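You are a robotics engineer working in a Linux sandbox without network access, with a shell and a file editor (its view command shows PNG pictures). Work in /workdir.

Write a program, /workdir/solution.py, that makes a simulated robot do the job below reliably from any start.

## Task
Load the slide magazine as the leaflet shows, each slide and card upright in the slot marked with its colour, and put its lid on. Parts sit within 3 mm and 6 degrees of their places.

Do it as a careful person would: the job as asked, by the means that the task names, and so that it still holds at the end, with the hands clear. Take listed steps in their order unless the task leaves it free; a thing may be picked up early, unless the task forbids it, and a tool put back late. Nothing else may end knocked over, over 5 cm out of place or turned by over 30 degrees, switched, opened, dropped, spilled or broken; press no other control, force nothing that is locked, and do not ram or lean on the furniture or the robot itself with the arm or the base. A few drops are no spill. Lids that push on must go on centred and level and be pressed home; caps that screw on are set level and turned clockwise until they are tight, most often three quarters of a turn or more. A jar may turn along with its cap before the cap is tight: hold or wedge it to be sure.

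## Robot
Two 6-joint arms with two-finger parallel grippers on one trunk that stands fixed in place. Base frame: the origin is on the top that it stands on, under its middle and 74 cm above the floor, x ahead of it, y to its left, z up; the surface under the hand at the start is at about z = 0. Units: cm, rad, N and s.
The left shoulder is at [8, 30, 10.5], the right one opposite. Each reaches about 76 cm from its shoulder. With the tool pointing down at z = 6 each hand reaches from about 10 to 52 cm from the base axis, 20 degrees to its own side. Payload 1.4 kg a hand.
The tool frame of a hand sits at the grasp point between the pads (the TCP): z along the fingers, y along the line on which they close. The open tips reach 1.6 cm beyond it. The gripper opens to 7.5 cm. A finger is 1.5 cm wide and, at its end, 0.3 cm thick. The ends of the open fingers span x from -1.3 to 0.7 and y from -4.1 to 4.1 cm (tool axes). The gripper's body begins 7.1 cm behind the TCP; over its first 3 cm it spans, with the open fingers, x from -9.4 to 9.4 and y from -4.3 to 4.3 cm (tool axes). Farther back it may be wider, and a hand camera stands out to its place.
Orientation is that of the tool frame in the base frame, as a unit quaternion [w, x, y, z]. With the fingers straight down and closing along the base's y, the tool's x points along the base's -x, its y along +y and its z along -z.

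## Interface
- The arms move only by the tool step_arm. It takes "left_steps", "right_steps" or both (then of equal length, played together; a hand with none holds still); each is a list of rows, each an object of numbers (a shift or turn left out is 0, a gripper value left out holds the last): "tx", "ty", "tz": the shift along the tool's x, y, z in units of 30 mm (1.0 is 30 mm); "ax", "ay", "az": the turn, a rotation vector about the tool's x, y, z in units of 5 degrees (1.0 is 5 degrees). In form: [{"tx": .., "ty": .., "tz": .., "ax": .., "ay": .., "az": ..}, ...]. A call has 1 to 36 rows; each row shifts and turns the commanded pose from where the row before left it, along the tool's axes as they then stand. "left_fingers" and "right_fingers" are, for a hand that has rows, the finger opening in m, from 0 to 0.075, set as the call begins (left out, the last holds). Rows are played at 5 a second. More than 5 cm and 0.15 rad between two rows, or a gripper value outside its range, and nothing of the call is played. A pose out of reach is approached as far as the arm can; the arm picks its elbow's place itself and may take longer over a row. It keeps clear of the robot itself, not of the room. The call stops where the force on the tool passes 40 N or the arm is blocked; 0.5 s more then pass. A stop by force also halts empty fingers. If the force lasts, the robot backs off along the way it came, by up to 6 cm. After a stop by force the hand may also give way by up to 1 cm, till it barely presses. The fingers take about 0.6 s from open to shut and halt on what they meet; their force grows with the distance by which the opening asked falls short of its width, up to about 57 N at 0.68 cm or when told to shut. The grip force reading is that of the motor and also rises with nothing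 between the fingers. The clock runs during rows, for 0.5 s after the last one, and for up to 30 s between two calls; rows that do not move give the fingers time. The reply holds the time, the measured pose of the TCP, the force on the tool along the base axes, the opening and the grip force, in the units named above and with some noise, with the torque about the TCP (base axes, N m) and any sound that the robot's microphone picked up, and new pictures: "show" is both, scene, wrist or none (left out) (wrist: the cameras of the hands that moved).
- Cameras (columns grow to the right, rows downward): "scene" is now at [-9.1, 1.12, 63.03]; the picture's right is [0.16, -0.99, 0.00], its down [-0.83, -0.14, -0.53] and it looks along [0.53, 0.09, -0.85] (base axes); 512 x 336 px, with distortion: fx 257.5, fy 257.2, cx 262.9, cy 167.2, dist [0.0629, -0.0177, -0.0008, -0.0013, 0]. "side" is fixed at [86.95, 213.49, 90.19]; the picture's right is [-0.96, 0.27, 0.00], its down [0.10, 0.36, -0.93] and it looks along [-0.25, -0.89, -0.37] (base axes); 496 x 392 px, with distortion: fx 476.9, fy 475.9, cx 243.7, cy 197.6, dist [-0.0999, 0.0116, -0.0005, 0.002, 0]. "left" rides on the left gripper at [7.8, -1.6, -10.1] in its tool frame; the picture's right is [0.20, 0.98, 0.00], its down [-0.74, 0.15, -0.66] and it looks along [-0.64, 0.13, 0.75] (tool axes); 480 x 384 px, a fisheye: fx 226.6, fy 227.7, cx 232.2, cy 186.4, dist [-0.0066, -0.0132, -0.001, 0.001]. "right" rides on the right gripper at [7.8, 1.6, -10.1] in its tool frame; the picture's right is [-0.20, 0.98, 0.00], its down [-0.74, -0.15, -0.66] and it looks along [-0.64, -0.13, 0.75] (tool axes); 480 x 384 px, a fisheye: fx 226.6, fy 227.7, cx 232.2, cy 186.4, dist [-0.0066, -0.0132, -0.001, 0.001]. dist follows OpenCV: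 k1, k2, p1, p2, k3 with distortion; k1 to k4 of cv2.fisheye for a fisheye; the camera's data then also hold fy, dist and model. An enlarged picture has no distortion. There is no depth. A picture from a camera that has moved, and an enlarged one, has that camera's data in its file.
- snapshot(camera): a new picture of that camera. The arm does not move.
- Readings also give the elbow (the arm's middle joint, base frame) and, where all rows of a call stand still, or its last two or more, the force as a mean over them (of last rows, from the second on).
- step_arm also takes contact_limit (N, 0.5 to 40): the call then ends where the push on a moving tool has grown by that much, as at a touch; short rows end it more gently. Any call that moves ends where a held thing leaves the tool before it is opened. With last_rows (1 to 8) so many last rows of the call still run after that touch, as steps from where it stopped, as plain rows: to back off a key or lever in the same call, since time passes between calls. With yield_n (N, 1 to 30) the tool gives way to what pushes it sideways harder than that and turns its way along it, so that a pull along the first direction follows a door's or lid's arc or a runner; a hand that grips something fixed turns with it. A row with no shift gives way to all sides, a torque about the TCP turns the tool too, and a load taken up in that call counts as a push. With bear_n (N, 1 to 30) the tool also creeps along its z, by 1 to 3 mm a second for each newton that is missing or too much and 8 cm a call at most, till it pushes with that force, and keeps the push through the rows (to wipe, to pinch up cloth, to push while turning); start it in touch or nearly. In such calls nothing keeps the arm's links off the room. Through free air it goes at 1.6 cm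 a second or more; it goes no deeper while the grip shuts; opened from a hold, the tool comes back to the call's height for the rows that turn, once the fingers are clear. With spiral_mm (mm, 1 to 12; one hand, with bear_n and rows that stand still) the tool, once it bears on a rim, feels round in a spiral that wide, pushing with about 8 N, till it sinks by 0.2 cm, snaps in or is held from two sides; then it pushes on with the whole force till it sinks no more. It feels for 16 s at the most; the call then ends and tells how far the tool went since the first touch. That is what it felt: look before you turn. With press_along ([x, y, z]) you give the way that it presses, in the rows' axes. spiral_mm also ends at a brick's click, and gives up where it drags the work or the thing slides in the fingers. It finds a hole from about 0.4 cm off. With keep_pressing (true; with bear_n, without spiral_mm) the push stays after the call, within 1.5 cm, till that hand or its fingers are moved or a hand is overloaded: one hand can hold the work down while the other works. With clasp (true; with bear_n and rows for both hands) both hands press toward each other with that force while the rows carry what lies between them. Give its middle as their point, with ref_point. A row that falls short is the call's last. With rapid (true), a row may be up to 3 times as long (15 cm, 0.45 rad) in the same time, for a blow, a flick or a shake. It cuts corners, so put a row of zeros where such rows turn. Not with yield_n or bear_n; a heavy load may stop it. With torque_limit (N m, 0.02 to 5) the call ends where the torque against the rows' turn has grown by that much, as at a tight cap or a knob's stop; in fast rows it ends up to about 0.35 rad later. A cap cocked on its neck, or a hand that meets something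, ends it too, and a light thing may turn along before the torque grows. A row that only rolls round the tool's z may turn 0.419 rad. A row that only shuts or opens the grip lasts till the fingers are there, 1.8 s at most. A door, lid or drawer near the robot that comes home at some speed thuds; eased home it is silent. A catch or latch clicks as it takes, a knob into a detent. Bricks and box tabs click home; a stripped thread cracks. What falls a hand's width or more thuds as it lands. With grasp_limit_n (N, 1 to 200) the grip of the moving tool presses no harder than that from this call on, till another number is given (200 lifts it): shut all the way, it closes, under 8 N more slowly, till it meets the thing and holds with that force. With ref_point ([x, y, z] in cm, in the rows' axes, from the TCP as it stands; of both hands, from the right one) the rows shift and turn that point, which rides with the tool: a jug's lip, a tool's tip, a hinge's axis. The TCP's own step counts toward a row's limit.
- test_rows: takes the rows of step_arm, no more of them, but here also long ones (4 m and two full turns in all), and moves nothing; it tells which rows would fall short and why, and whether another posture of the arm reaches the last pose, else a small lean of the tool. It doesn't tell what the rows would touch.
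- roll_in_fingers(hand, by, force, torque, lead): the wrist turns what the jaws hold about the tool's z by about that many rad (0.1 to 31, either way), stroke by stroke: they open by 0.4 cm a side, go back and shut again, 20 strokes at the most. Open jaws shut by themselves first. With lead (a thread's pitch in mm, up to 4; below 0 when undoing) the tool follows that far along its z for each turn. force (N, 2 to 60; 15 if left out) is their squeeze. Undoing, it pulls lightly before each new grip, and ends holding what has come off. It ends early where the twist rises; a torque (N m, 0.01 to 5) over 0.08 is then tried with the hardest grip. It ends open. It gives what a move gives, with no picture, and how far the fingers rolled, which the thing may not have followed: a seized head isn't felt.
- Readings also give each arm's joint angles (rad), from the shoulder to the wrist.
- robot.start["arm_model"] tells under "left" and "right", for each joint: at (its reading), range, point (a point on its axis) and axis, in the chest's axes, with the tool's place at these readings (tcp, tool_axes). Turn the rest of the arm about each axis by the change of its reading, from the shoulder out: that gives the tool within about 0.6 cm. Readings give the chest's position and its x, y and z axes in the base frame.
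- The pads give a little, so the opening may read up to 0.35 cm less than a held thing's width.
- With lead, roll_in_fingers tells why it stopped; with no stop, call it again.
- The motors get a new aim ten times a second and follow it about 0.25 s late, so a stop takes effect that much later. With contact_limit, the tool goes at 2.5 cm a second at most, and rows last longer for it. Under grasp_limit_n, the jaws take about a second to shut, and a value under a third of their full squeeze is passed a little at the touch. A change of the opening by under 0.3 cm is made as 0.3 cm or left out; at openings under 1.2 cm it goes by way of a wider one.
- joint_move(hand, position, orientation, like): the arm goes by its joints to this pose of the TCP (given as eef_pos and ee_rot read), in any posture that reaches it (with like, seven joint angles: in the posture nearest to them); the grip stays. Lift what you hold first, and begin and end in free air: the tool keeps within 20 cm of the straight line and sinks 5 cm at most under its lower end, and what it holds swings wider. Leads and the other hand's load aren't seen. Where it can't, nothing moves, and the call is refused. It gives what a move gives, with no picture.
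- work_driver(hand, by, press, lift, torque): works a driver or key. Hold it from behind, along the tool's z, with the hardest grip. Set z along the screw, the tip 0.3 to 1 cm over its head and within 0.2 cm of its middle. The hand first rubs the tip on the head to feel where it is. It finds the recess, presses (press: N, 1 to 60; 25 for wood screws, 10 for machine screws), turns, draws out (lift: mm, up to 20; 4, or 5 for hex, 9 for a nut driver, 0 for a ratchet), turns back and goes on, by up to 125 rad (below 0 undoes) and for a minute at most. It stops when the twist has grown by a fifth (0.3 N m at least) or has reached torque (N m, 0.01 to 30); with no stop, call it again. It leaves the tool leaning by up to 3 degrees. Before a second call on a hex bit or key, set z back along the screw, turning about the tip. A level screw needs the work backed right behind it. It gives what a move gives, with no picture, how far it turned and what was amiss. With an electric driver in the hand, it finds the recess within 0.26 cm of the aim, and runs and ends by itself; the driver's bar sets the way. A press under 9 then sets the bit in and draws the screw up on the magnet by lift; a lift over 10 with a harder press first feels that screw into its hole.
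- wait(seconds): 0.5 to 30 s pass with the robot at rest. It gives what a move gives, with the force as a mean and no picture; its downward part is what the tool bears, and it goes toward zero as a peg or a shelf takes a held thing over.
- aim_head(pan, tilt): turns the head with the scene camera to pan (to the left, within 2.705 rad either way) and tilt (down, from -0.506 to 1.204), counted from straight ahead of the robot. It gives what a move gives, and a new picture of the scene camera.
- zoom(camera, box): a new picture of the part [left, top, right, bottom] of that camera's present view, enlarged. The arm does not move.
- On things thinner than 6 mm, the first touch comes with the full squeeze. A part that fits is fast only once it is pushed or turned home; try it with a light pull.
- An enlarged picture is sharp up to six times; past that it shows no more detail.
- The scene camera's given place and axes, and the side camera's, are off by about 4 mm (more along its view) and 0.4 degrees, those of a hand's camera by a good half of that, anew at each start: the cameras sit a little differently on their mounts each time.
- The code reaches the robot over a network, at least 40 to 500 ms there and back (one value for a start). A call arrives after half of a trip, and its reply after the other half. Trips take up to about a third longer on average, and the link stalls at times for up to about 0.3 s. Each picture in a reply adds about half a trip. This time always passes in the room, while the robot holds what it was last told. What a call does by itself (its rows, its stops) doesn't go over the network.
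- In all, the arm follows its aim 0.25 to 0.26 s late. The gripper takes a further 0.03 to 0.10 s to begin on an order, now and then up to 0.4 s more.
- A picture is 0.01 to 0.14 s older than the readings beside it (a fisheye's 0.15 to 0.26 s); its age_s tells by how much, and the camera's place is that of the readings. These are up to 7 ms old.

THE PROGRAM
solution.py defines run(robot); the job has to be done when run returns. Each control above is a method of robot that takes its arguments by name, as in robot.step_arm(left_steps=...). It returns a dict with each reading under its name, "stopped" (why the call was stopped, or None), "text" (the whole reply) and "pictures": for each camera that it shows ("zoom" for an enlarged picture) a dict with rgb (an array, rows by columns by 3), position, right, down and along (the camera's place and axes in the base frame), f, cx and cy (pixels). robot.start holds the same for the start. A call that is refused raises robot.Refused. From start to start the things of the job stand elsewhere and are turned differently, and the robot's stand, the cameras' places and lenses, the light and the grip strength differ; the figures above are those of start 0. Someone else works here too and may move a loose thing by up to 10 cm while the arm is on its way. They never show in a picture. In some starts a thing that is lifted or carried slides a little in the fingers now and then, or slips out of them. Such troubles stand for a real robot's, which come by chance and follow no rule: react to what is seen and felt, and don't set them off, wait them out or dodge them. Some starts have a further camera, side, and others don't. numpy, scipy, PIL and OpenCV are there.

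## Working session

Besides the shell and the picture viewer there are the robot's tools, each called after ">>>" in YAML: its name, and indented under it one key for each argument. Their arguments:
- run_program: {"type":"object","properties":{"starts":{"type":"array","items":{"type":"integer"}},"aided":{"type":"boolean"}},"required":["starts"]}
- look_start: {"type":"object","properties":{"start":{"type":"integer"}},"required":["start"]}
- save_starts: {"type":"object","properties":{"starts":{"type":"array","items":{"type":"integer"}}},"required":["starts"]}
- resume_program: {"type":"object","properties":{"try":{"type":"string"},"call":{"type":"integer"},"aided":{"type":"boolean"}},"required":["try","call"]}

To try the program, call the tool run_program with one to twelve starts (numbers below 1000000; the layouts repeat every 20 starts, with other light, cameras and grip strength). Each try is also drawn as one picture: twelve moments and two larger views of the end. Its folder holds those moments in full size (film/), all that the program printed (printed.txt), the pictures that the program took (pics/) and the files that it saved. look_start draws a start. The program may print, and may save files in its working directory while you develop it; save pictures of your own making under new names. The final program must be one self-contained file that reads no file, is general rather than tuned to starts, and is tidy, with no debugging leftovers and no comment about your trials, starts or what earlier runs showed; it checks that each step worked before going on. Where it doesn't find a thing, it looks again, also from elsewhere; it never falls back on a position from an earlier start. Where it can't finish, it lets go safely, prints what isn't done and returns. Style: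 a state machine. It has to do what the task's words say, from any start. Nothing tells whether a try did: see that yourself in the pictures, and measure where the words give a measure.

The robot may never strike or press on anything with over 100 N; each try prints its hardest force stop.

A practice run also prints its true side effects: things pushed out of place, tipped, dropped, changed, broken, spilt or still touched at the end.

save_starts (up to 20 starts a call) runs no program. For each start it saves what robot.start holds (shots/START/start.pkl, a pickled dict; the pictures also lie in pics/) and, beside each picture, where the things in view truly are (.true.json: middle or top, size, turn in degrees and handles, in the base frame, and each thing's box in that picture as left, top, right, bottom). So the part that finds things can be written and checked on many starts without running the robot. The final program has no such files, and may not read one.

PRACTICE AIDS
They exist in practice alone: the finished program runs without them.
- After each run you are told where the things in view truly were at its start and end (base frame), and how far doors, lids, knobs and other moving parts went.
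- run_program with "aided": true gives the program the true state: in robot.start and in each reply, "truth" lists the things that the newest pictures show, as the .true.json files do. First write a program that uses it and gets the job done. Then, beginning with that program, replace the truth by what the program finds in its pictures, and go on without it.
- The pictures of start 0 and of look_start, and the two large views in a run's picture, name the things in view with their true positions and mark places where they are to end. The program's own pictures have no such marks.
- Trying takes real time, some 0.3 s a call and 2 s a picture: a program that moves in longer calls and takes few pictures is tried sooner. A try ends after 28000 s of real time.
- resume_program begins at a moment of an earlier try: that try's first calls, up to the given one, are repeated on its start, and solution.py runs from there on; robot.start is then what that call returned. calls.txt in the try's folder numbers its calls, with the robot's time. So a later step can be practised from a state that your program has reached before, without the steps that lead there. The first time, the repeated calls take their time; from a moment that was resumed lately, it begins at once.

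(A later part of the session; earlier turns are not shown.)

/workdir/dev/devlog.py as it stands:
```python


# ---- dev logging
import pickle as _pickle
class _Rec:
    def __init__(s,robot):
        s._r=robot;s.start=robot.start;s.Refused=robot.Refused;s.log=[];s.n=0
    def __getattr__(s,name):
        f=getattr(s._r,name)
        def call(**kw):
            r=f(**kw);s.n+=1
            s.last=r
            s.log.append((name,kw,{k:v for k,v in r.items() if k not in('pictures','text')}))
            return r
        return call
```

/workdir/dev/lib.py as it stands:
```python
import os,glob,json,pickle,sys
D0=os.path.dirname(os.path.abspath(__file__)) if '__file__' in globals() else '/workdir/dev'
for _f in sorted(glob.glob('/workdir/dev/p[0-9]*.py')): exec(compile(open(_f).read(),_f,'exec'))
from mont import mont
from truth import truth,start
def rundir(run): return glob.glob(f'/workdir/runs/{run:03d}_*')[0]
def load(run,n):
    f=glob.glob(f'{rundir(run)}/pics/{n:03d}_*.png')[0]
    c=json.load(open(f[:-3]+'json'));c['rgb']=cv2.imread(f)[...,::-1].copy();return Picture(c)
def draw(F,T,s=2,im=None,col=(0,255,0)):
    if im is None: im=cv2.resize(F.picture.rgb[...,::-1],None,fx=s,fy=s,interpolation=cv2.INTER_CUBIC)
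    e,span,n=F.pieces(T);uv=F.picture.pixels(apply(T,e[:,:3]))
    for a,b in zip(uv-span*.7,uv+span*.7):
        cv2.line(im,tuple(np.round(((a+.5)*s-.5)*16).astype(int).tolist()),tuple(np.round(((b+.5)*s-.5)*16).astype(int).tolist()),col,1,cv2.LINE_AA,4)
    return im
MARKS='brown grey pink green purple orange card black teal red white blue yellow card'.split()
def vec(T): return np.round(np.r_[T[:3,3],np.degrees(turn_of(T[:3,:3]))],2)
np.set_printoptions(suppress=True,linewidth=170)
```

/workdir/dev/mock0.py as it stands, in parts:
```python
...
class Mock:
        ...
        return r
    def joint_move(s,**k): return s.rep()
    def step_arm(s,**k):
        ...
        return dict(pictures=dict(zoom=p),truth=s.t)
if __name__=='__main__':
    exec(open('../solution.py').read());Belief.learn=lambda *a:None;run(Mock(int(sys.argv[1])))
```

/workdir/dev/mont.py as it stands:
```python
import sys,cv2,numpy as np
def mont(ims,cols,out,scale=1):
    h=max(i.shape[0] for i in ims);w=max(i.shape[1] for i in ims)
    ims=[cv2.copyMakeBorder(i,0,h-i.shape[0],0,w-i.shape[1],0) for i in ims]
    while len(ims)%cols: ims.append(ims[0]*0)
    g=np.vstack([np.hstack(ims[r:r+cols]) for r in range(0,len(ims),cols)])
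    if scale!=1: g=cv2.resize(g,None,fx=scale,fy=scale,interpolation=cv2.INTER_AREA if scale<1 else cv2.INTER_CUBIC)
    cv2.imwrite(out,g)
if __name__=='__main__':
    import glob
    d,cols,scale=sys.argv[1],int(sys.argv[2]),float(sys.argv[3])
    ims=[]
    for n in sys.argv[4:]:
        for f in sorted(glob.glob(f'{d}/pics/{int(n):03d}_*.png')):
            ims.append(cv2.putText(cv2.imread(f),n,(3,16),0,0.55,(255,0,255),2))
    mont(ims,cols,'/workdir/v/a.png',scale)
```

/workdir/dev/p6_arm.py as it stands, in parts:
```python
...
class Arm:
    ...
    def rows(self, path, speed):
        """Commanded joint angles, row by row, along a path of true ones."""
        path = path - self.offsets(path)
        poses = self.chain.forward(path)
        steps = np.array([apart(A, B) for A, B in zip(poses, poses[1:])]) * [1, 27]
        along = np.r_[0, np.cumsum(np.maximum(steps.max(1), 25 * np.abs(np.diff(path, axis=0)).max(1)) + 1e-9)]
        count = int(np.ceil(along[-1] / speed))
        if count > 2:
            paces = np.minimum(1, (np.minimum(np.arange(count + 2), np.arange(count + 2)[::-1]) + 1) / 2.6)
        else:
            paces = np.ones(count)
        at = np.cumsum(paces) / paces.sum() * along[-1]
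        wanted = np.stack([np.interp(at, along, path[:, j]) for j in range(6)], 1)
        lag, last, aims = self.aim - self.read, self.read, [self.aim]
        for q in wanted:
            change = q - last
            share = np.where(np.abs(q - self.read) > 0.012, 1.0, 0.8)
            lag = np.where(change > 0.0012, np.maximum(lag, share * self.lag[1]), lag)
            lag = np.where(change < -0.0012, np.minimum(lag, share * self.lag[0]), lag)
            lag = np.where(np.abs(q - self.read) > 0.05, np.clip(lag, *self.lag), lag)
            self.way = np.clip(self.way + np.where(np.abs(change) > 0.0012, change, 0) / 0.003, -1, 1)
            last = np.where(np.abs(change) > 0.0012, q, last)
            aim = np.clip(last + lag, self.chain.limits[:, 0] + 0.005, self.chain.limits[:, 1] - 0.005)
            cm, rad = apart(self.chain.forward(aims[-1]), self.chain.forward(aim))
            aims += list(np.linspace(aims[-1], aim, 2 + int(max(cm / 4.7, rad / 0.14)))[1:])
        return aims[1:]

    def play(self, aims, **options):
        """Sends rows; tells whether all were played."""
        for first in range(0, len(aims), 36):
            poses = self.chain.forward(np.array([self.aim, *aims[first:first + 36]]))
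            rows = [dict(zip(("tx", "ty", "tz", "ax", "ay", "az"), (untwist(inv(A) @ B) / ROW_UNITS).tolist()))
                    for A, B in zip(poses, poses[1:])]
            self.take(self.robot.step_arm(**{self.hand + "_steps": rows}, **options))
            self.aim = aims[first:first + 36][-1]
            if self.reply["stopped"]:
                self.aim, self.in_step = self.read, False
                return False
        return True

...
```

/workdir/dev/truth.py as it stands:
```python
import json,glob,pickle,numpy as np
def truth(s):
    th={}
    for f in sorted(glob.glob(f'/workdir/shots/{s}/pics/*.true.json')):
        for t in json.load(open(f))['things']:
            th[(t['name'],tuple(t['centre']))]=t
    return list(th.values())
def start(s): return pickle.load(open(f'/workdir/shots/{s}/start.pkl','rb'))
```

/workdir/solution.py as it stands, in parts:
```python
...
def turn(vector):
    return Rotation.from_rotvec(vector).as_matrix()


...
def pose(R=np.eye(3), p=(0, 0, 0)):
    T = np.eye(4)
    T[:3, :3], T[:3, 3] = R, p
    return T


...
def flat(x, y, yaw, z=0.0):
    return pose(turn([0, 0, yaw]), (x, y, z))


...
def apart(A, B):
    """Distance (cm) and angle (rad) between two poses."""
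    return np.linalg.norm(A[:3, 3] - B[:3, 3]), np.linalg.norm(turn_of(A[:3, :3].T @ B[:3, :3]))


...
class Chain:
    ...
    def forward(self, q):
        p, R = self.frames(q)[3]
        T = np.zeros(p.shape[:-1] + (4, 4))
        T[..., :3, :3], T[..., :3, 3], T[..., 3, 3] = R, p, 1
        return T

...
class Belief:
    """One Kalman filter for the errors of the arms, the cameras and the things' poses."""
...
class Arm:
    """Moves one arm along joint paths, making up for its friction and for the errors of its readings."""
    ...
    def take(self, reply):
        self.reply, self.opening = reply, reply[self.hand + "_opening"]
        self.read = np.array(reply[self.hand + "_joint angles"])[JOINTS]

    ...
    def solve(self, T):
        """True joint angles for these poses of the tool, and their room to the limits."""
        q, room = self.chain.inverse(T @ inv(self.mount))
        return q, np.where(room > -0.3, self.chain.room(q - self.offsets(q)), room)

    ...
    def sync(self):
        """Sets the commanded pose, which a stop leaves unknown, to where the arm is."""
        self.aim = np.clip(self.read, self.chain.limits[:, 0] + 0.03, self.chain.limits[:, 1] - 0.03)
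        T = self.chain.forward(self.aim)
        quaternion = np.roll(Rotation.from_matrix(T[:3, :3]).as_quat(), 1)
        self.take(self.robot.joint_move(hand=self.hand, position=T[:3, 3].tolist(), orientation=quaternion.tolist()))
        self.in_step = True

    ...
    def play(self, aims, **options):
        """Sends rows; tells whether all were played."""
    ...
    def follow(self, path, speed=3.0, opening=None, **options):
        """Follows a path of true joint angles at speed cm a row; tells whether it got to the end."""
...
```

View /workdir/v/a.png

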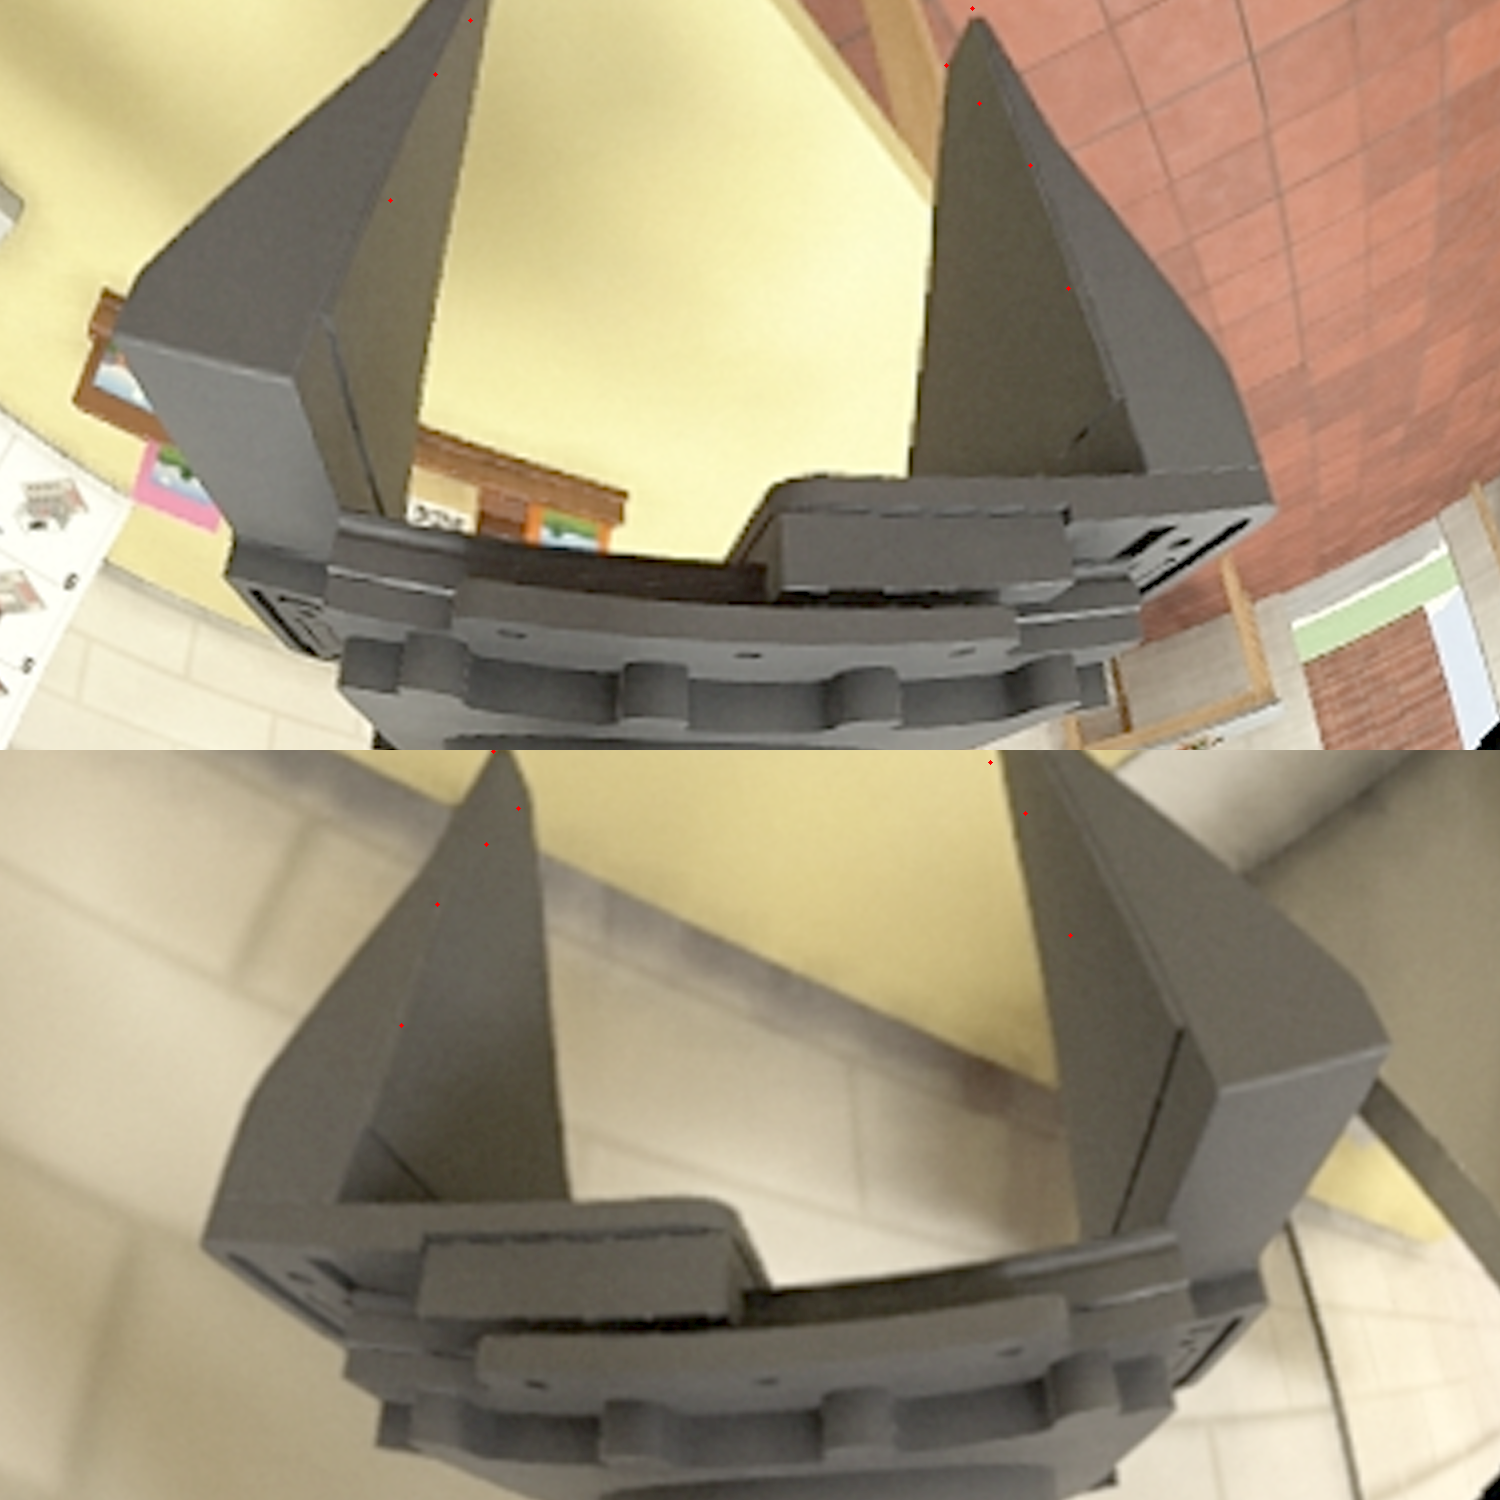

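>>> run_program:
  starts: [8]
  aided: true

```text
start 8: the program ran to its end; ended at 98 s after 78 calls; force stops 0; side effects: none; picture: runs/009_start8/film.png
truly, at the start (base frame, cm): slide magazine middle [41.4, 16.8, 1.9], turned -136.0 degrees; index card middle [12.2, -6.4, 3.8], turned -126.0 degrees; yellow slide middle [21.7, 6.5, 3.3], turned -126.0 degrees; blue slide middle [17.0, 0.1, 3.3], turned -126.0 degrees; white slide middle [24.7, -0.6, 4.5], turned -126.0 degrees; red slide middle [62.1, 46.2, 4.5], turned -116.0 degrees; teal slide middle [29.4, 5.8, 4.5], turned -126.0 degrees; black slide middle [26.5, 13.0, 3.3], turned -126.0 degrees; index card middle [54.4, 45.4, 3.8], turned -116.0 degrees; orange slide middle [57.9, 52.6, 3.3], turned -116.0 degrees; purple slide middle [19.9, -7.1, 4.5], turned -126.0 degrees; green slide middle [51.0, 38.2, 3.3], turned -116.0 degrees; pink slide middle [55.2, 31.7, 4.5], turned -116.0 degrees; grey slide middle [58.6, 39.0, 4.5], turned -116.0 degrees; brown slide middle [47.5, 31.0, 3.3], turned -116.0 degrees; magazine lid middle [36.8, -15.4, 3.6], turned -155.0 degrees
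truly, at the end (base frame, cm): slide magazine middle [41.4, 16.8, 1.9], turned -136.0 degrees; index card middle [12.2, -6.4, 3.8], turned -126.0 degrees; yellow slide middle [21.7, 6.5, 3.3], turned -126.0 degrees; blue slide middle [17.0, 0.1, 3.3], turned -126.0 degrees; white slide middle [24.7, -0.6, 4.5], turned -126.0 degrees; red slide middle [62.1, 46.1, 4.5], turned -116.0 degrees; teal slide middle [44.9, 13.1, 4.1], turned 44.0 degrees; black slide middle [26.4, 13.0, 3.3], turned -126.0 degrees; index card middle [54.4, 45.4, 3.8], turned -116.0 degrees; orange slide middle [57.9, 52.6, 3.3], turned -116.0 degrees; purple slide middle [19.9, -7.1, 4.5], turned -126.0 degrees; green slide middle [50.9, 38.2, 3.3], turned -116.0 degrees; pink slide middle [55.0, 31.8, 4.5], turned -116.0 degrees; grey slide middle [58.6, 39.0, 4.5], turned -116.0 degrees; brown slide middle [45.9, 12.0, 5.0], turned -124.0 degrees; magazine lid middle [36.8, -15.4, 3.6], turned -155.0 degrees
m0 0.87 [ 0.69 -0.48 -0.23 -0.72 -2.61  0.75] [1.49 1.83 1.15]
m1 0.83 [-0.56 -0.07  0.05  0.33  0.25  0.17] [0.78 1.07 0.7 ]
brown 15 miss 0.034216623447616
grip 0.23 23.3
brown3 0.82 [ 0.44 -0.05  0.08 -0.54 -1.16 -0.31] [0.49 0.6  0.39]
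  z 3.5 [-0.39  0.    0.16] [ 11.  21.  17. -11. -14. -11.]
  z 3.5 [ 0.09 -0.04 -0.28] [ 11.  19.   7.  -4. -11.  -3.]
  z 3.5 [ 0.14 -0.09 -0.26] [ 11.  19. -25.  14.  17.  13.]
  z 3.0 [0.05 0.03 0.03] [  9. -19.  20. -18.  14.   9.]
  z 3.0 [-0.01 -0.08 -0.38] [ -1. -21.   9. -10.  -9.  -9.]
  z 3.0 [ 0.06 -0.05 -0.25] [  4. -21. -28.  19.  -9.  -5.]
  z 2.6 [ 0.16 -0.04 -0.04] [  2. -18.   6. -10.  -9.   9.]
  z 2.6 [ 0.06 -0.02  0.02] [ -3.  14. -14.   7.  -9.  -9.]
  z 2.6 [0.02 0.06 0.05] [ -2. -16.  13. -10.  -7.  -5.]
creep [ 2.4 -2.4  3.2 -0.5  2.8  2.1]
brown4 0.82 [-0.04 -0.09  0.11  0.09 -0.4  -0.  ] [0.29 0.34 0.23]
in [ 0.16  0.04  1.99  0.51  0.4  -0.56] [2.7, -1.8, 6.2]
brown5 0.81 [ 0.   -0.03 -0.02 -0.03 -0.23 -0.03] [0.18 0.2  0.14]
brown6 0.83 [ 0.04 -0.14  0.08 -0.31 -0.25 -0.  ] [0.13 0.14 0.1 ]
[{'name': 'brown slide', 'centre': [45.4, 12.4, 5.1], 'size': [5.0, 0.3, 5.0], 'yaw': -136.0, 'tilt': 34, 'foot_top_z': [1.6, 8.6]}]
teal 15 miss 0.08557558930791441
grip 0.23 17.4
teal3 0.79 [-0.01  0.21 -0.11  0.39  0.01  1.45] [0.13 0.14 0.09]
  z 3.5 [-0.03 -0.12 -0.16] [ -9.  19.  15. -16. -12.  12.]
  z 3.5 [-0.15  0.16 -0.35] [ -7. -25.  12.  -5.  -9.  -7.]
  z 3.5 [-0.01  0.1  -0.04] [  4. -23. -24.  19.  14.  12.]
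  z 3.0 [ 0.07 -0.02 -0.18] [  4. -15.  -4.  -0.  16.   8.]
  z 3.0 [-0.02  0.1   0.13] [  4.  20. -26.  19.  16. -11.]
  z 3.0 [-0.02 -0.09  0.19] [  4.  21. -18.  10.  13.  -9.]
  z 2.6 [ 0.02 -0.17 -0.04] [  4. -19.  14. -19. -12.  11.]
  z 2.6 [-0.1   0.23 -0.06] [  4. -20.  13. -11. -11.   7.]
  z 2.6 [-0.02  0.14 -0.08] [  4. -20.   9.  20.  -9. -11.]
creep [ 3.  -0.6  1.3  2.2  1.8  1.3]
teal4 0.8 [ 0.16 -0.2   0.1  -0.42 -0.16 -0.82] [0.1  0.11 0.07]
in [-0.15  0.08  1.54  0.7   0.37 -0.3 ] [3.8, -0.4, 1.2]
teal5 0.8 [ 0.05  0.11 -0.2   0.17 -0.01 -0.43] [0.07 0.08 0.06]
teal6 0.83 [ 0.09 -0.11  0.09 -0.3  -0.15 -0.28] [0.08 0.08 0.06]
[{'name': 'teal slide', 'centre': [44.9, 13.1, 4.1], 'size': [5.0, 0.3, 5.0], 'yaw': 44.0, 'tilt': 0, 'foot_top_z': [1.6, 6.6]}]
[ 0.0213 -0.0025  0.002  -0.0236  0.0354  0.0057  0.2234 -0.0601 -0.0831 -0.0034  0.0004 -0.0028  0.     -0.      0.0001 -0.0006  0.    ] [[ -6. -22. -25. -13. -14. -13.]
 [  8.  20.  13.  16.  17.  14.]]
```

```bash
cd /workdir/dev; cat > sh.py <<'E'
import sys
from lib import *
def shots(run): return pickle.load(open(rundir(run)+'/shots.pkl','rb'))
if __name__=='__main__':
    S=shots(int(sys.argv[1]))
    mont([cv2.putText(np.ascontiguousarray(S[k]['rgb'][...,::-1]),k,(3,16),0,.55,(255,0,255),2) for k in sys.argv[4:]],int(sys.argv[2]),'/workdir/v/a.png',float(sys.argv[3]))
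E
python3 sh.py 9 4 0.9 brown0 brown1 brown2 brown4 brown5 brown6 teal0 teal1 teal2 teal4 teal5 teal6
```

```text
(no output)
```

View /workdir/v/a.png

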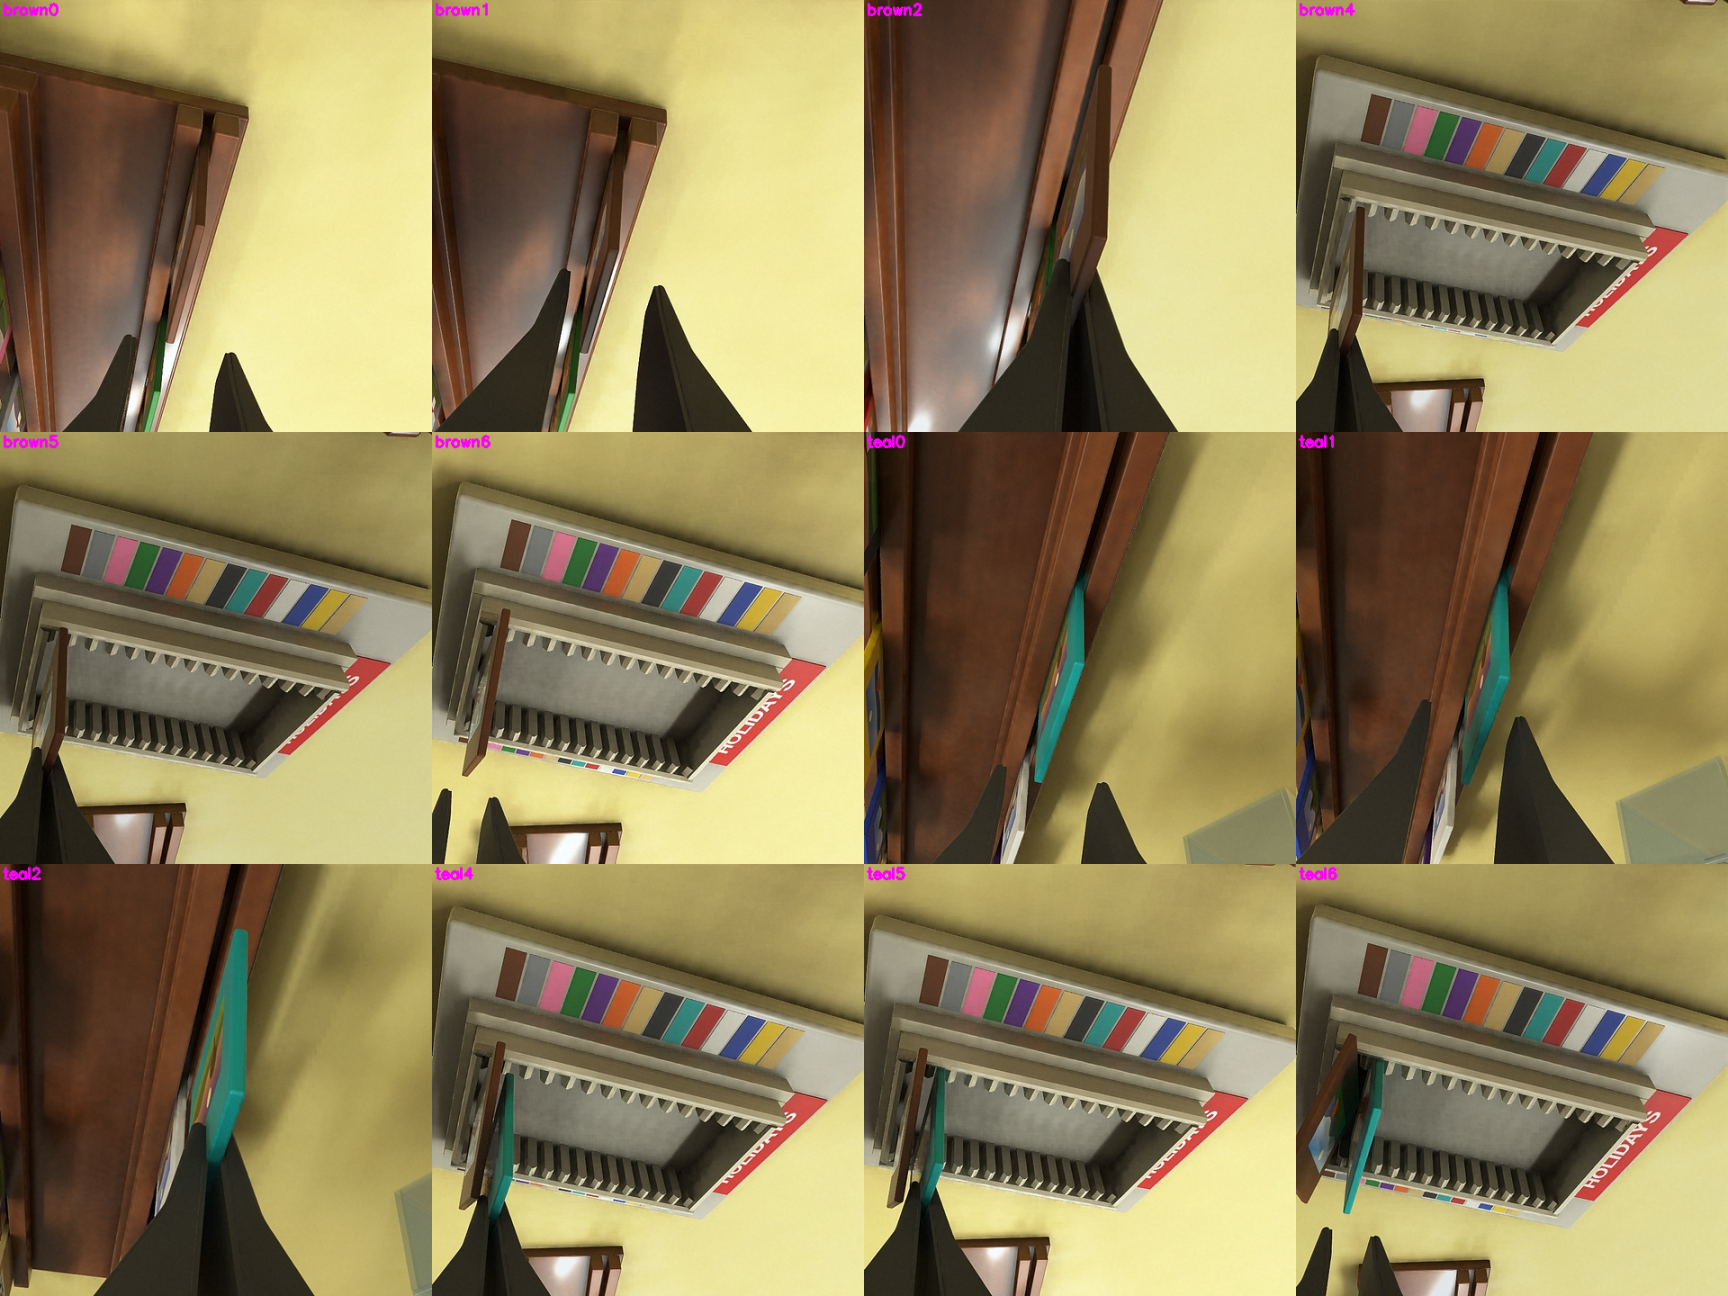

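```bash
cd /workdir/dev; cat > e5.py <<'E'
def run(robot):
    B=Belief();a=Arm(robot,'left',B);rng=np.random.default_rng(0);out={}
    a.sync();q0=a.solve(flat(34,28,0.3,12)@pose(turn([0,np.pi-.3,0])))[0]
    a.follow(np.linspace(a.q,q0,20))
    L=np.array([.0065,.019,.019,.014,.014,.012])
    def far(): 
        q=q0+rng.choice([-1,1],6)*rng.uniform(.02,.06,6);return q
    def to(q,extra=()): a.play(list(np.linspace(a.aim,q,4))[1:]+list(extra))
    A=[]
    for i in range(6):
        q=far();to(q);r=[a.aim-a.read]
        for t in(.5,.5,1,3): a.take(robot.wait(seconds=t));r.append(a.aim-a.read)
        A.append(r)
    out['A']=np.array(A)
    for name,amps in dict(d1=[1.6,-1.3,1.0,-.7,.4,0],d2=[2.6,-2.2,1.8,-1.4,1.0,-.6,0],d3=[1.4,1.4,-1.15,-1.15,.9,.9,-.65,-.65,.4,0],d4=[3,-2.7,2.4,-2.1,1.8,-1.5,1.2,-.9,.6,0]).items():
        R=[]
        for i in range(9):
            q=far();to(q,[q+k*L for k in amps]);R.append(a.aim-a.read)
        out[name]=np.array(R)
    C=[]
    for sgn in(1,-1,1):
        for i in range(16):
            a.play([a.aim+sgn*L*.22]);C.append((a.aim,a.read))
    out['C']=np.array(C)
    _pickle.dump(out,open('out.pkl','wb'))
E
cat p[0-6]*.py devlog.py e5.py > ../solution.py; sed -i 's/    def joint_move(s,\*\*k): return s.rep()/    def joint_move(s,**k): return s.rep()\n    wait=joint_move/' mock0.py; python3 mock0.py 8
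```

```text
Traceback (most recent call last):
  File "/workdir/dev/mock0.py", line 27, in <module>
    exec(open('../solution.py').read());Belief.learn=lambda *a:None;run(Mock(int(sys.argv[1])))
                                                                    ~~~^^^^^^^^^^^^^^^^^^^^^^^^
  File "<string>", line 790, in run
  File "<string>", line 780, in to
  File "<string>", line 722, in play
  File "/workdir/dev/mock0.py", line 17, in step_arm
    v=np.array(list(r.values()))*ROW_UNITS;assert np.linalg.norm(v[:3])<5 and np.linalg.norm(v[3:])<.15;T=T@twist(v)
                                                  ^^^^^^^^^^^^^^^^^^^^^^^^^^^^^^^^^^^^^^^^^^^^^^^^^^^^^
AssertionError
```

>>> run_program:
  starts: [8]

```text
start 8: the program crashed; ended at 60 s after 35 calls; force stops 0; side effects: none; picture: runs/010_start8/film.png
truly, at the start (base frame, cm): slide magazine middle [41.4, 16.8, 1.9], turned -136.0 degrees; index card middle [12.2, -6.4, 3.8], turned -126.0 degrees; yellow slide middle [21.7, 6.5, 3.3], turned -126.0 degrees; blue slide middle [17.0, 0.1, 3.3], turned -126.0 degrees; white slide middle [24.7, -0.6, 4.5], turned -126.0 degrees; red slide middle [62.1, 46.2, 4.5], turned -116.0 degrees; teal slide middle [29.4, 5.8, 4.5], turned -126.0 degrees; black slide middle [26.5, 13.0, 3.3], turned -126.0 degrees; index card middle [54.4, 45.4, 3.8], turned -116.0 degrees; orange slide middle [57.9, 52.6, 3.3], turned -116.0 degrees; purple slide middle [19.9, -7.1, 4.5], turned -126.0 degrees; green slide middle [51.0, 38.2, 3.3], turned -116.0 degrees; pink slide middle [55.2, 31.7, 4.5], turned -116.0 degrees; grey slide middle [58.6, 39.0, 4.5], turned -116.0 degrees; brown slide middle [47.5, 31.0, 3.3], turned -116.0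 degrees; magazine lid middle [36.8, -15.4, 3.6], turned -155.0 degrees
truly, at the end (base frame, cm): slide magazine middle [41.4, 16.8, 1.9], turned -136.0 degrees; index card middle [12.2, -6.4, 3.8], turned -126.0 degrees; yellow slide middle [21.7, 6.5, 3.3], turned -126.0 degrees; blue slide middle [17.0, 0.1, 3.3], turned -126.0 degrees; white slide middle [24.7, -0.6, 4.5], turned -126.0 degrees; red slide middle [62.1, 46.2, 4.5], turned -116.0 degrees; teal slide middle [29.4, 5.8, 4.5], turned -126.0 degrees; black slide middle [26.5, 13.0, 3.3], turned -126.0 degrees; index card middle [54.4, 45.4, 3.8], turned -116.0 degrees; orange slide middle [57.9, 52.6, 3.3], turned -116.0 degrees; purple slide middle [19.9, -7.1, 4.5], turned -126.0 degrees; green slide middle [51.0, 38.2, 3.3], turned -116.0 degrees; pink slide middle [55.2, 31.7, 4.5], turned -116.0 degrees; grey slide middle [58.6, 39.0, 4.5], turned -116.0 degrees; brown slide middle [47.5, 31.0, 3.3], turned -116.0 degrees; magazine lid middle [36.8, -15.4, 3.6], turned -155.0 degrees
Traceback (most recent call last):
  File "solution.py", line 790, in run
    q=far();to(q,[q+k*L for k in amps]);R.append(a.aim-a.read)
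            ~~^^^^^^^^^^^^^^^^^^^^^^^^^
  File "solution.py", line 780, in to
    def to(q,extra=()): a.play(list(np.linspace(a.aim,q,4))[1:]+list(extra))
                        ~~~~~~^^^^^^^^^^^^^^^^^^^^^^^^^^^^^^^^^^^^^^^^^^^^^^
  File "solution.py", line 722, in play
    self.take(self.robot.step_arm(**{self.hand + "_steps": rows}, **options))
              ~~~~~~~~~~~~~~~~~~~^^^^^^^^^^^^^^^^^^^^^^^^^^^^^^^^^^^^^^^^^^^
Refused: row 5 steps farther than a row can; nothing moved
```

```bash
cd /workdir/dev; python3 - <<'E'
from lib import *
o=pickle.load(open(rundir(10)+'/out.pkl','rb'))
I=lambda x:np.round(x*1000).astype(int)
for j in range(6): print('j',j,' | '.join(' '.join(map(str,I(r[:,j]))) for r in o['A']))
for k in('d1','d2','d3','d4'): print(k,I(o[k].mean(0)),np.round(o[k].std(0)*1000,1))
C=o['C']
for j in range(6): print('j',j,'lag',*I(C[:,0,j]-C[:,1,j]));print('    dq',*I(np.diff(C[:,1,j])))
E
```

```text
Traceback (most recent call last):
  File "<stdin>", line 2, in <module>
FileNotFoundError: [Errno 2] No such file or directory: '/workdir/runs/010_start8/out.pkl'
```

```bash
cd /workdir/dev; python3 - <<'E'
s=open('p6_arm.py').read()
s=s.replace('''            aim = np.clip(last + lag, self.chain.limits[:, 0] + 0.005, self.chain.limits[:, 1] - 0.005)
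            cm, rad = apart(self.chain.forward(aims[-1]), self.chain.forward(aim))
            aims += list(np.linspace(aims[-1], aim, 2 + int(max(cm / 4.7, rad / 0.14)))[1:])
        return aims[1:]
''','''            aims.append(last + lag)
        return aims
''')
s=s.replace("self.read, [self.aim]","self.read, []")
s=s.replace('''    def play(self, aims, **options):
        """Sends rows; tells whether all were played."""
''','''    def play(self, wanted, **options):
        """Sends rows; tells whether all were played."""
        aims = [self.aim]
        for aim in np.clip(wanted, self.chain.limits[:, 0] + 0.005, self.chain.limits[:, 1] - 0.005):
            cm, rad = apart(self.chain.forward(aims[-1]), self.chain.forward(aim))
            aims += list(np.linspace(aims[-1], aim, 2 + int(max(cm / 4.7, rad / 0.14)))[1:])
        aims = aims[1:]
''')
open('p6_arm.py','w').write(s)
s=open('e5.py').read()
s=s.replace("d2=[2.6,-2.2,1.8,-1.4,1.0,-.6,0]","d2=[2.0,-1.7,1.4,-1.1,.8,-.5,0]").replace("d4=[3,-2.7,2.4,-2.1,1.8,-1.5,1.2,-.9,.6,0]","d4=[1.3,-1.2,1.1,-1,.9,-.8,.7,-.6,.5,0]")
open('e5.py','w').write(s)
E
cat p[0-6]*.py devlog.py e5.py > ../solution.py; python3 mock0.py 8 && echo ok
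```

```text
ok
```

>>> run_program:
  starts: [8]
  aided: true

```text
start 8: the program ran to its end; ended at 201 s after 116 calls; force stops 0; side effects: none; picture: runs/011_start8/film.png
truly, at the start (base frame, cm): slide magazine middle [41.4, 16.8, 1.9], turned -136.0 degrees; index card middle [12.2, -6.4, 3.8], turned -126.0 degrees; yellow slide middle [21.7, 6.5, 3.3], turned -126.0 degrees; blue slide middle [17.0, 0.1, 3.3], turned -126.0 degrees; white slide middle [24.7, -0.6, 4.5], turned -126.0 degrees; red slide middle [62.1, 46.2, 4.5], turned -116.0 degrees; teal slide middle [29.4, 5.8, 4.5], turned -126.0 degrees; black slide middle [26.5, 13.0, 3.3], turned -126.0 degrees; index card middle [54.4, 45.4, 3.8], turned -116.0 degrees; orange slide middle [57.9, 52.6, 3.3], turned -116.0 degrees; purple slide middle [19.9, -7.1, 4.5], turned -126.0 degrees; green slide middle [51.0, 38.2, 3.3], turned -116.0 degrees; pink slide middle [55.2, 31.7, 4.5], turned -116.0 degrees; grey slide middle [58.6, 39.0, 4.5], turned -116.0 degrees; brown slide middle [47.5, 31.0, 3.3], turned -116.0 degrees; magazine lid middle [36.8, -15.4, 3.6], turned -155.0 degrees
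truly, at the end (base frame, cm): slide magazine middle [41.4, 16.8, 1.9], turned -136.0 degrees; index card middle [12.2, -6.4, 3.8], turned -126.0 degrees; yellow slide middle [21.7, 6.5, 3.3], turned -126.0 degrees; blue slide middle [17.0, 0.1, 3.3], turned -126.0 degrees; white slide middle [24.7, -0.6, 4.5], turned -126.0 degrees; red slide middle [62.1, 46.2, 4.5], turned -116.0 degrees; teal slide middle [29.4, 5.8, 4.5], turned -126.0 degrees; black slide middle [26.5, 13.0, 3.3], turned -126.0 degrees; index card middle [54.4, 45.4, 3.8], turned -116.0 degrees; orange slide middle [57.9, 52.6, 3.3], turned -116.0 degrees; purple slide middle [19.9, -7.1, 4.5], turned -126.0 degrees; green slide middle [51.0, 38.2, 3.3], turned -116.0 degrees; pink slide middle [55.2, 31.7, 4.5], turned -116.0 degrees; grey slide middle [58.6, 39.0, 4.5], turned -116.0 degrees; brown slide middle [47.5, 31.0, 3.3], turned -116.0 degrees; magazine lid middle [36.8, -15.4, 3.6], turned -155.0 degrees
```

```bash
cd /workdir/dev; python3 - <<'E'
from lib import *
o=pickle.load(open(rundir(11)+'/out.pkl','rb'))
I=lambda x:np.round(x*1000).astype(int)
for j in range(6): print('j',j,' | '.join(' '.join(map(str,I(r[:,j]))) for r in o['A']))
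for k in('d1','d2','d3','d4'): print(k,I(o[k].mean(0)),np.round(o[k].std(0)*1000,1))
C=o['C']
for j in range(6): print('j',j,'lag',*I(C[:,0,j]-C[:,1,j]));print('    dq',*I(np.diff(C[:,1,j])))
E
```

```text
j 0 6 6 6 4 4 | 10 9 9 7 7 | -11 -11 -11 -11 -9 | 10 10 10 9 9 | -11 -7 -7 -7 -5 | 0 0 0 0 0
j 1 18 14 14 14 14 | -15 -13 -13 -13 -13 | -13 -13 -13 -13 -11 | 8 6 6 6 6 | -14 -14 -14 -14 -14 | 14 12 12 12 12
j 2 10 10 8 8 8 | -23 -21 -20 -20 -18 | -15 -15 -15 -13 -13 | 8 8 8 7 7 | 17 15 15 15 13 | -23 -19 -19 -18 -16
j 3 -15 -10 -10 -10 -10 | 22 12 12 12 12 | -19 -15 -15 -13 -13 | 22 13 13 13 13 | 8 8 8 8 8 | -16 -12 -12 -12 -12
j 4 -17 -12 -12 -12 -12 | 24 13 13 13 12 | -23 -16 -16 -16 -16 | 20 12 12 12 12 | -19 -10 -10 -10 -10 | 22 15 13 13 13
j 5 -13 -8 -8 -8 -8 | -6 -6 -6 -6 -6 | -13 -10 -10 -10 -10 | 21 12 11 11 11 | 8 8 8 8 8 | -6 -6 -6 -6 -6
d1 [ 0 -2 -5 -6 -1 -2] [2.1 3.5 3.2 3.8 5.8 3.4]
d2 [ 1  4 -2 -1  0  3] [2.6 2.8 4.1 3.5 2.6 2.5]
d3 [ 1  4 -6  0 -1  1] [2.  4.7 3.7 2.5 2.4 1.7]
d4 [ 2 -2 -5 -4 -1  2] [3.5 4.4 4.9 6.1 7.2 5.1]
j 0 lag 7 6 7 5 6 7 8 9 9 10 8 6 8 9 10 10 8 7 6 6 7 3 5 3 1 0 -1 -2 -2 -1 -3 -1 0 2 3 4 3 2 4 5 7 8 10 11 8 9 8 10
    dq 3 0 4 0 0 1 0 2 0 4 3 0 0 0 2 0 0 0 -2 -2 2 -3 0 1 -1 0 0 -2 -2 0 -3 0 0 0 1 2 2 0 0 0 0 0 0 5 0 2 0
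j 1 lag 4 6 10 15 15 19 15 15 11 14 14 13 14 14 16 18 13 9 5 3 -1 -5 -10 -14 -13 -10 -12 -15 -18 -15 -19 -18 -12 -8 -6 -1 3 7 11 15 12 10 14 15 19 16 16 14
    dq 2 0 0 4 0 8 4 8 2 4 5 3 4 2 3 0 0 0 -2 0 0 0 0 -5 -7 -2 -1 -2 -7 0 -5 -2 0 2 0 0 0 0 0 7 7 0 3 0 7 4 7
j 2 lag 2 6 7 9 11 8 10 11 15 8 12 10 12 13 5 9 5 1 -3 -7 -12 -16 -19 -19 -21 -24 -25 -20 -17 -20 -24 -22 -17 -13 -9 -5 -1 4 8 11 15 15 10 12 5 8 12 14
    dq 0 3 2 2 8 2 3 0 11 0 7 2 3 12 0 0 0 0 0 0 0 -1 -4 -2 -1 -4 -9 -7 -1 0 -7 0 0 0 0 0 0 0 1 0 4 9 3 11 1 0 2
j 3 lag -6 -3 0 2 5 8 11 12 11 13 14 14 12 8 9 12 9 5 2 -1 -5 -8 -11 -14 -16 -13 -13 -14 -15 -13 -9 -10 -7 -3 -1 2 5 8 11 14 11 13 12 11 12 10 9 7
    dq 0 0 1 0 0 0 2 4 1 2 4 5 7 2 0 0 1 0 0 0 0 0 0 -1 -6 -3 -2 -2 -5 -7 -2 0 -1 1 0 0 0 0 0 6 1 4 5 2 5 4 5
j 4 lag -4 -3 0 3 6 9 10 13 13 15 11 13 14 13 13 14 11 8 5 2 1 -2 -4 -7 -10 -8 -11 -9 -10 -8 -9 -7 -4 -1 2 5 6 9 10 13 11 12 15 16 10 13 15 14
    dq 2 0 0 0 0 2 0 3 2 7 1 2 4 3 2 0 0 0 0 -2 0 -2 0 0 -5 0 -5 -2 -5 -2 -5 0 0 0 0 2 0 2 0 5 3 0 2 9 0 1 4
j 5 lag 10 11 7 11 8 11 8 9 10 9 5 8 10 9 11 11 9 6 3 1 0 -2 -2 -5 -6 -5 -4 -3 -6 -3 -4 -1 2 4 7 10 12 13 13 14 9 7 10 11 10 11 11 7
    dq 1 7 -1 5 0 5 2 2 3 7 0 0 4 1 2 0 0 0 0 -2 -1 -2 0 -2 -3 -4 -3 0 -6 -1 -6 0 0 0 0 0 2 2 2 8 4 0 2 3 2 3 6
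```

```bash
cd /workdir/dev; python3 sh.py 9 3 1.1 scene rackA rackB lid l0 l1
```

```text
(no output)
```

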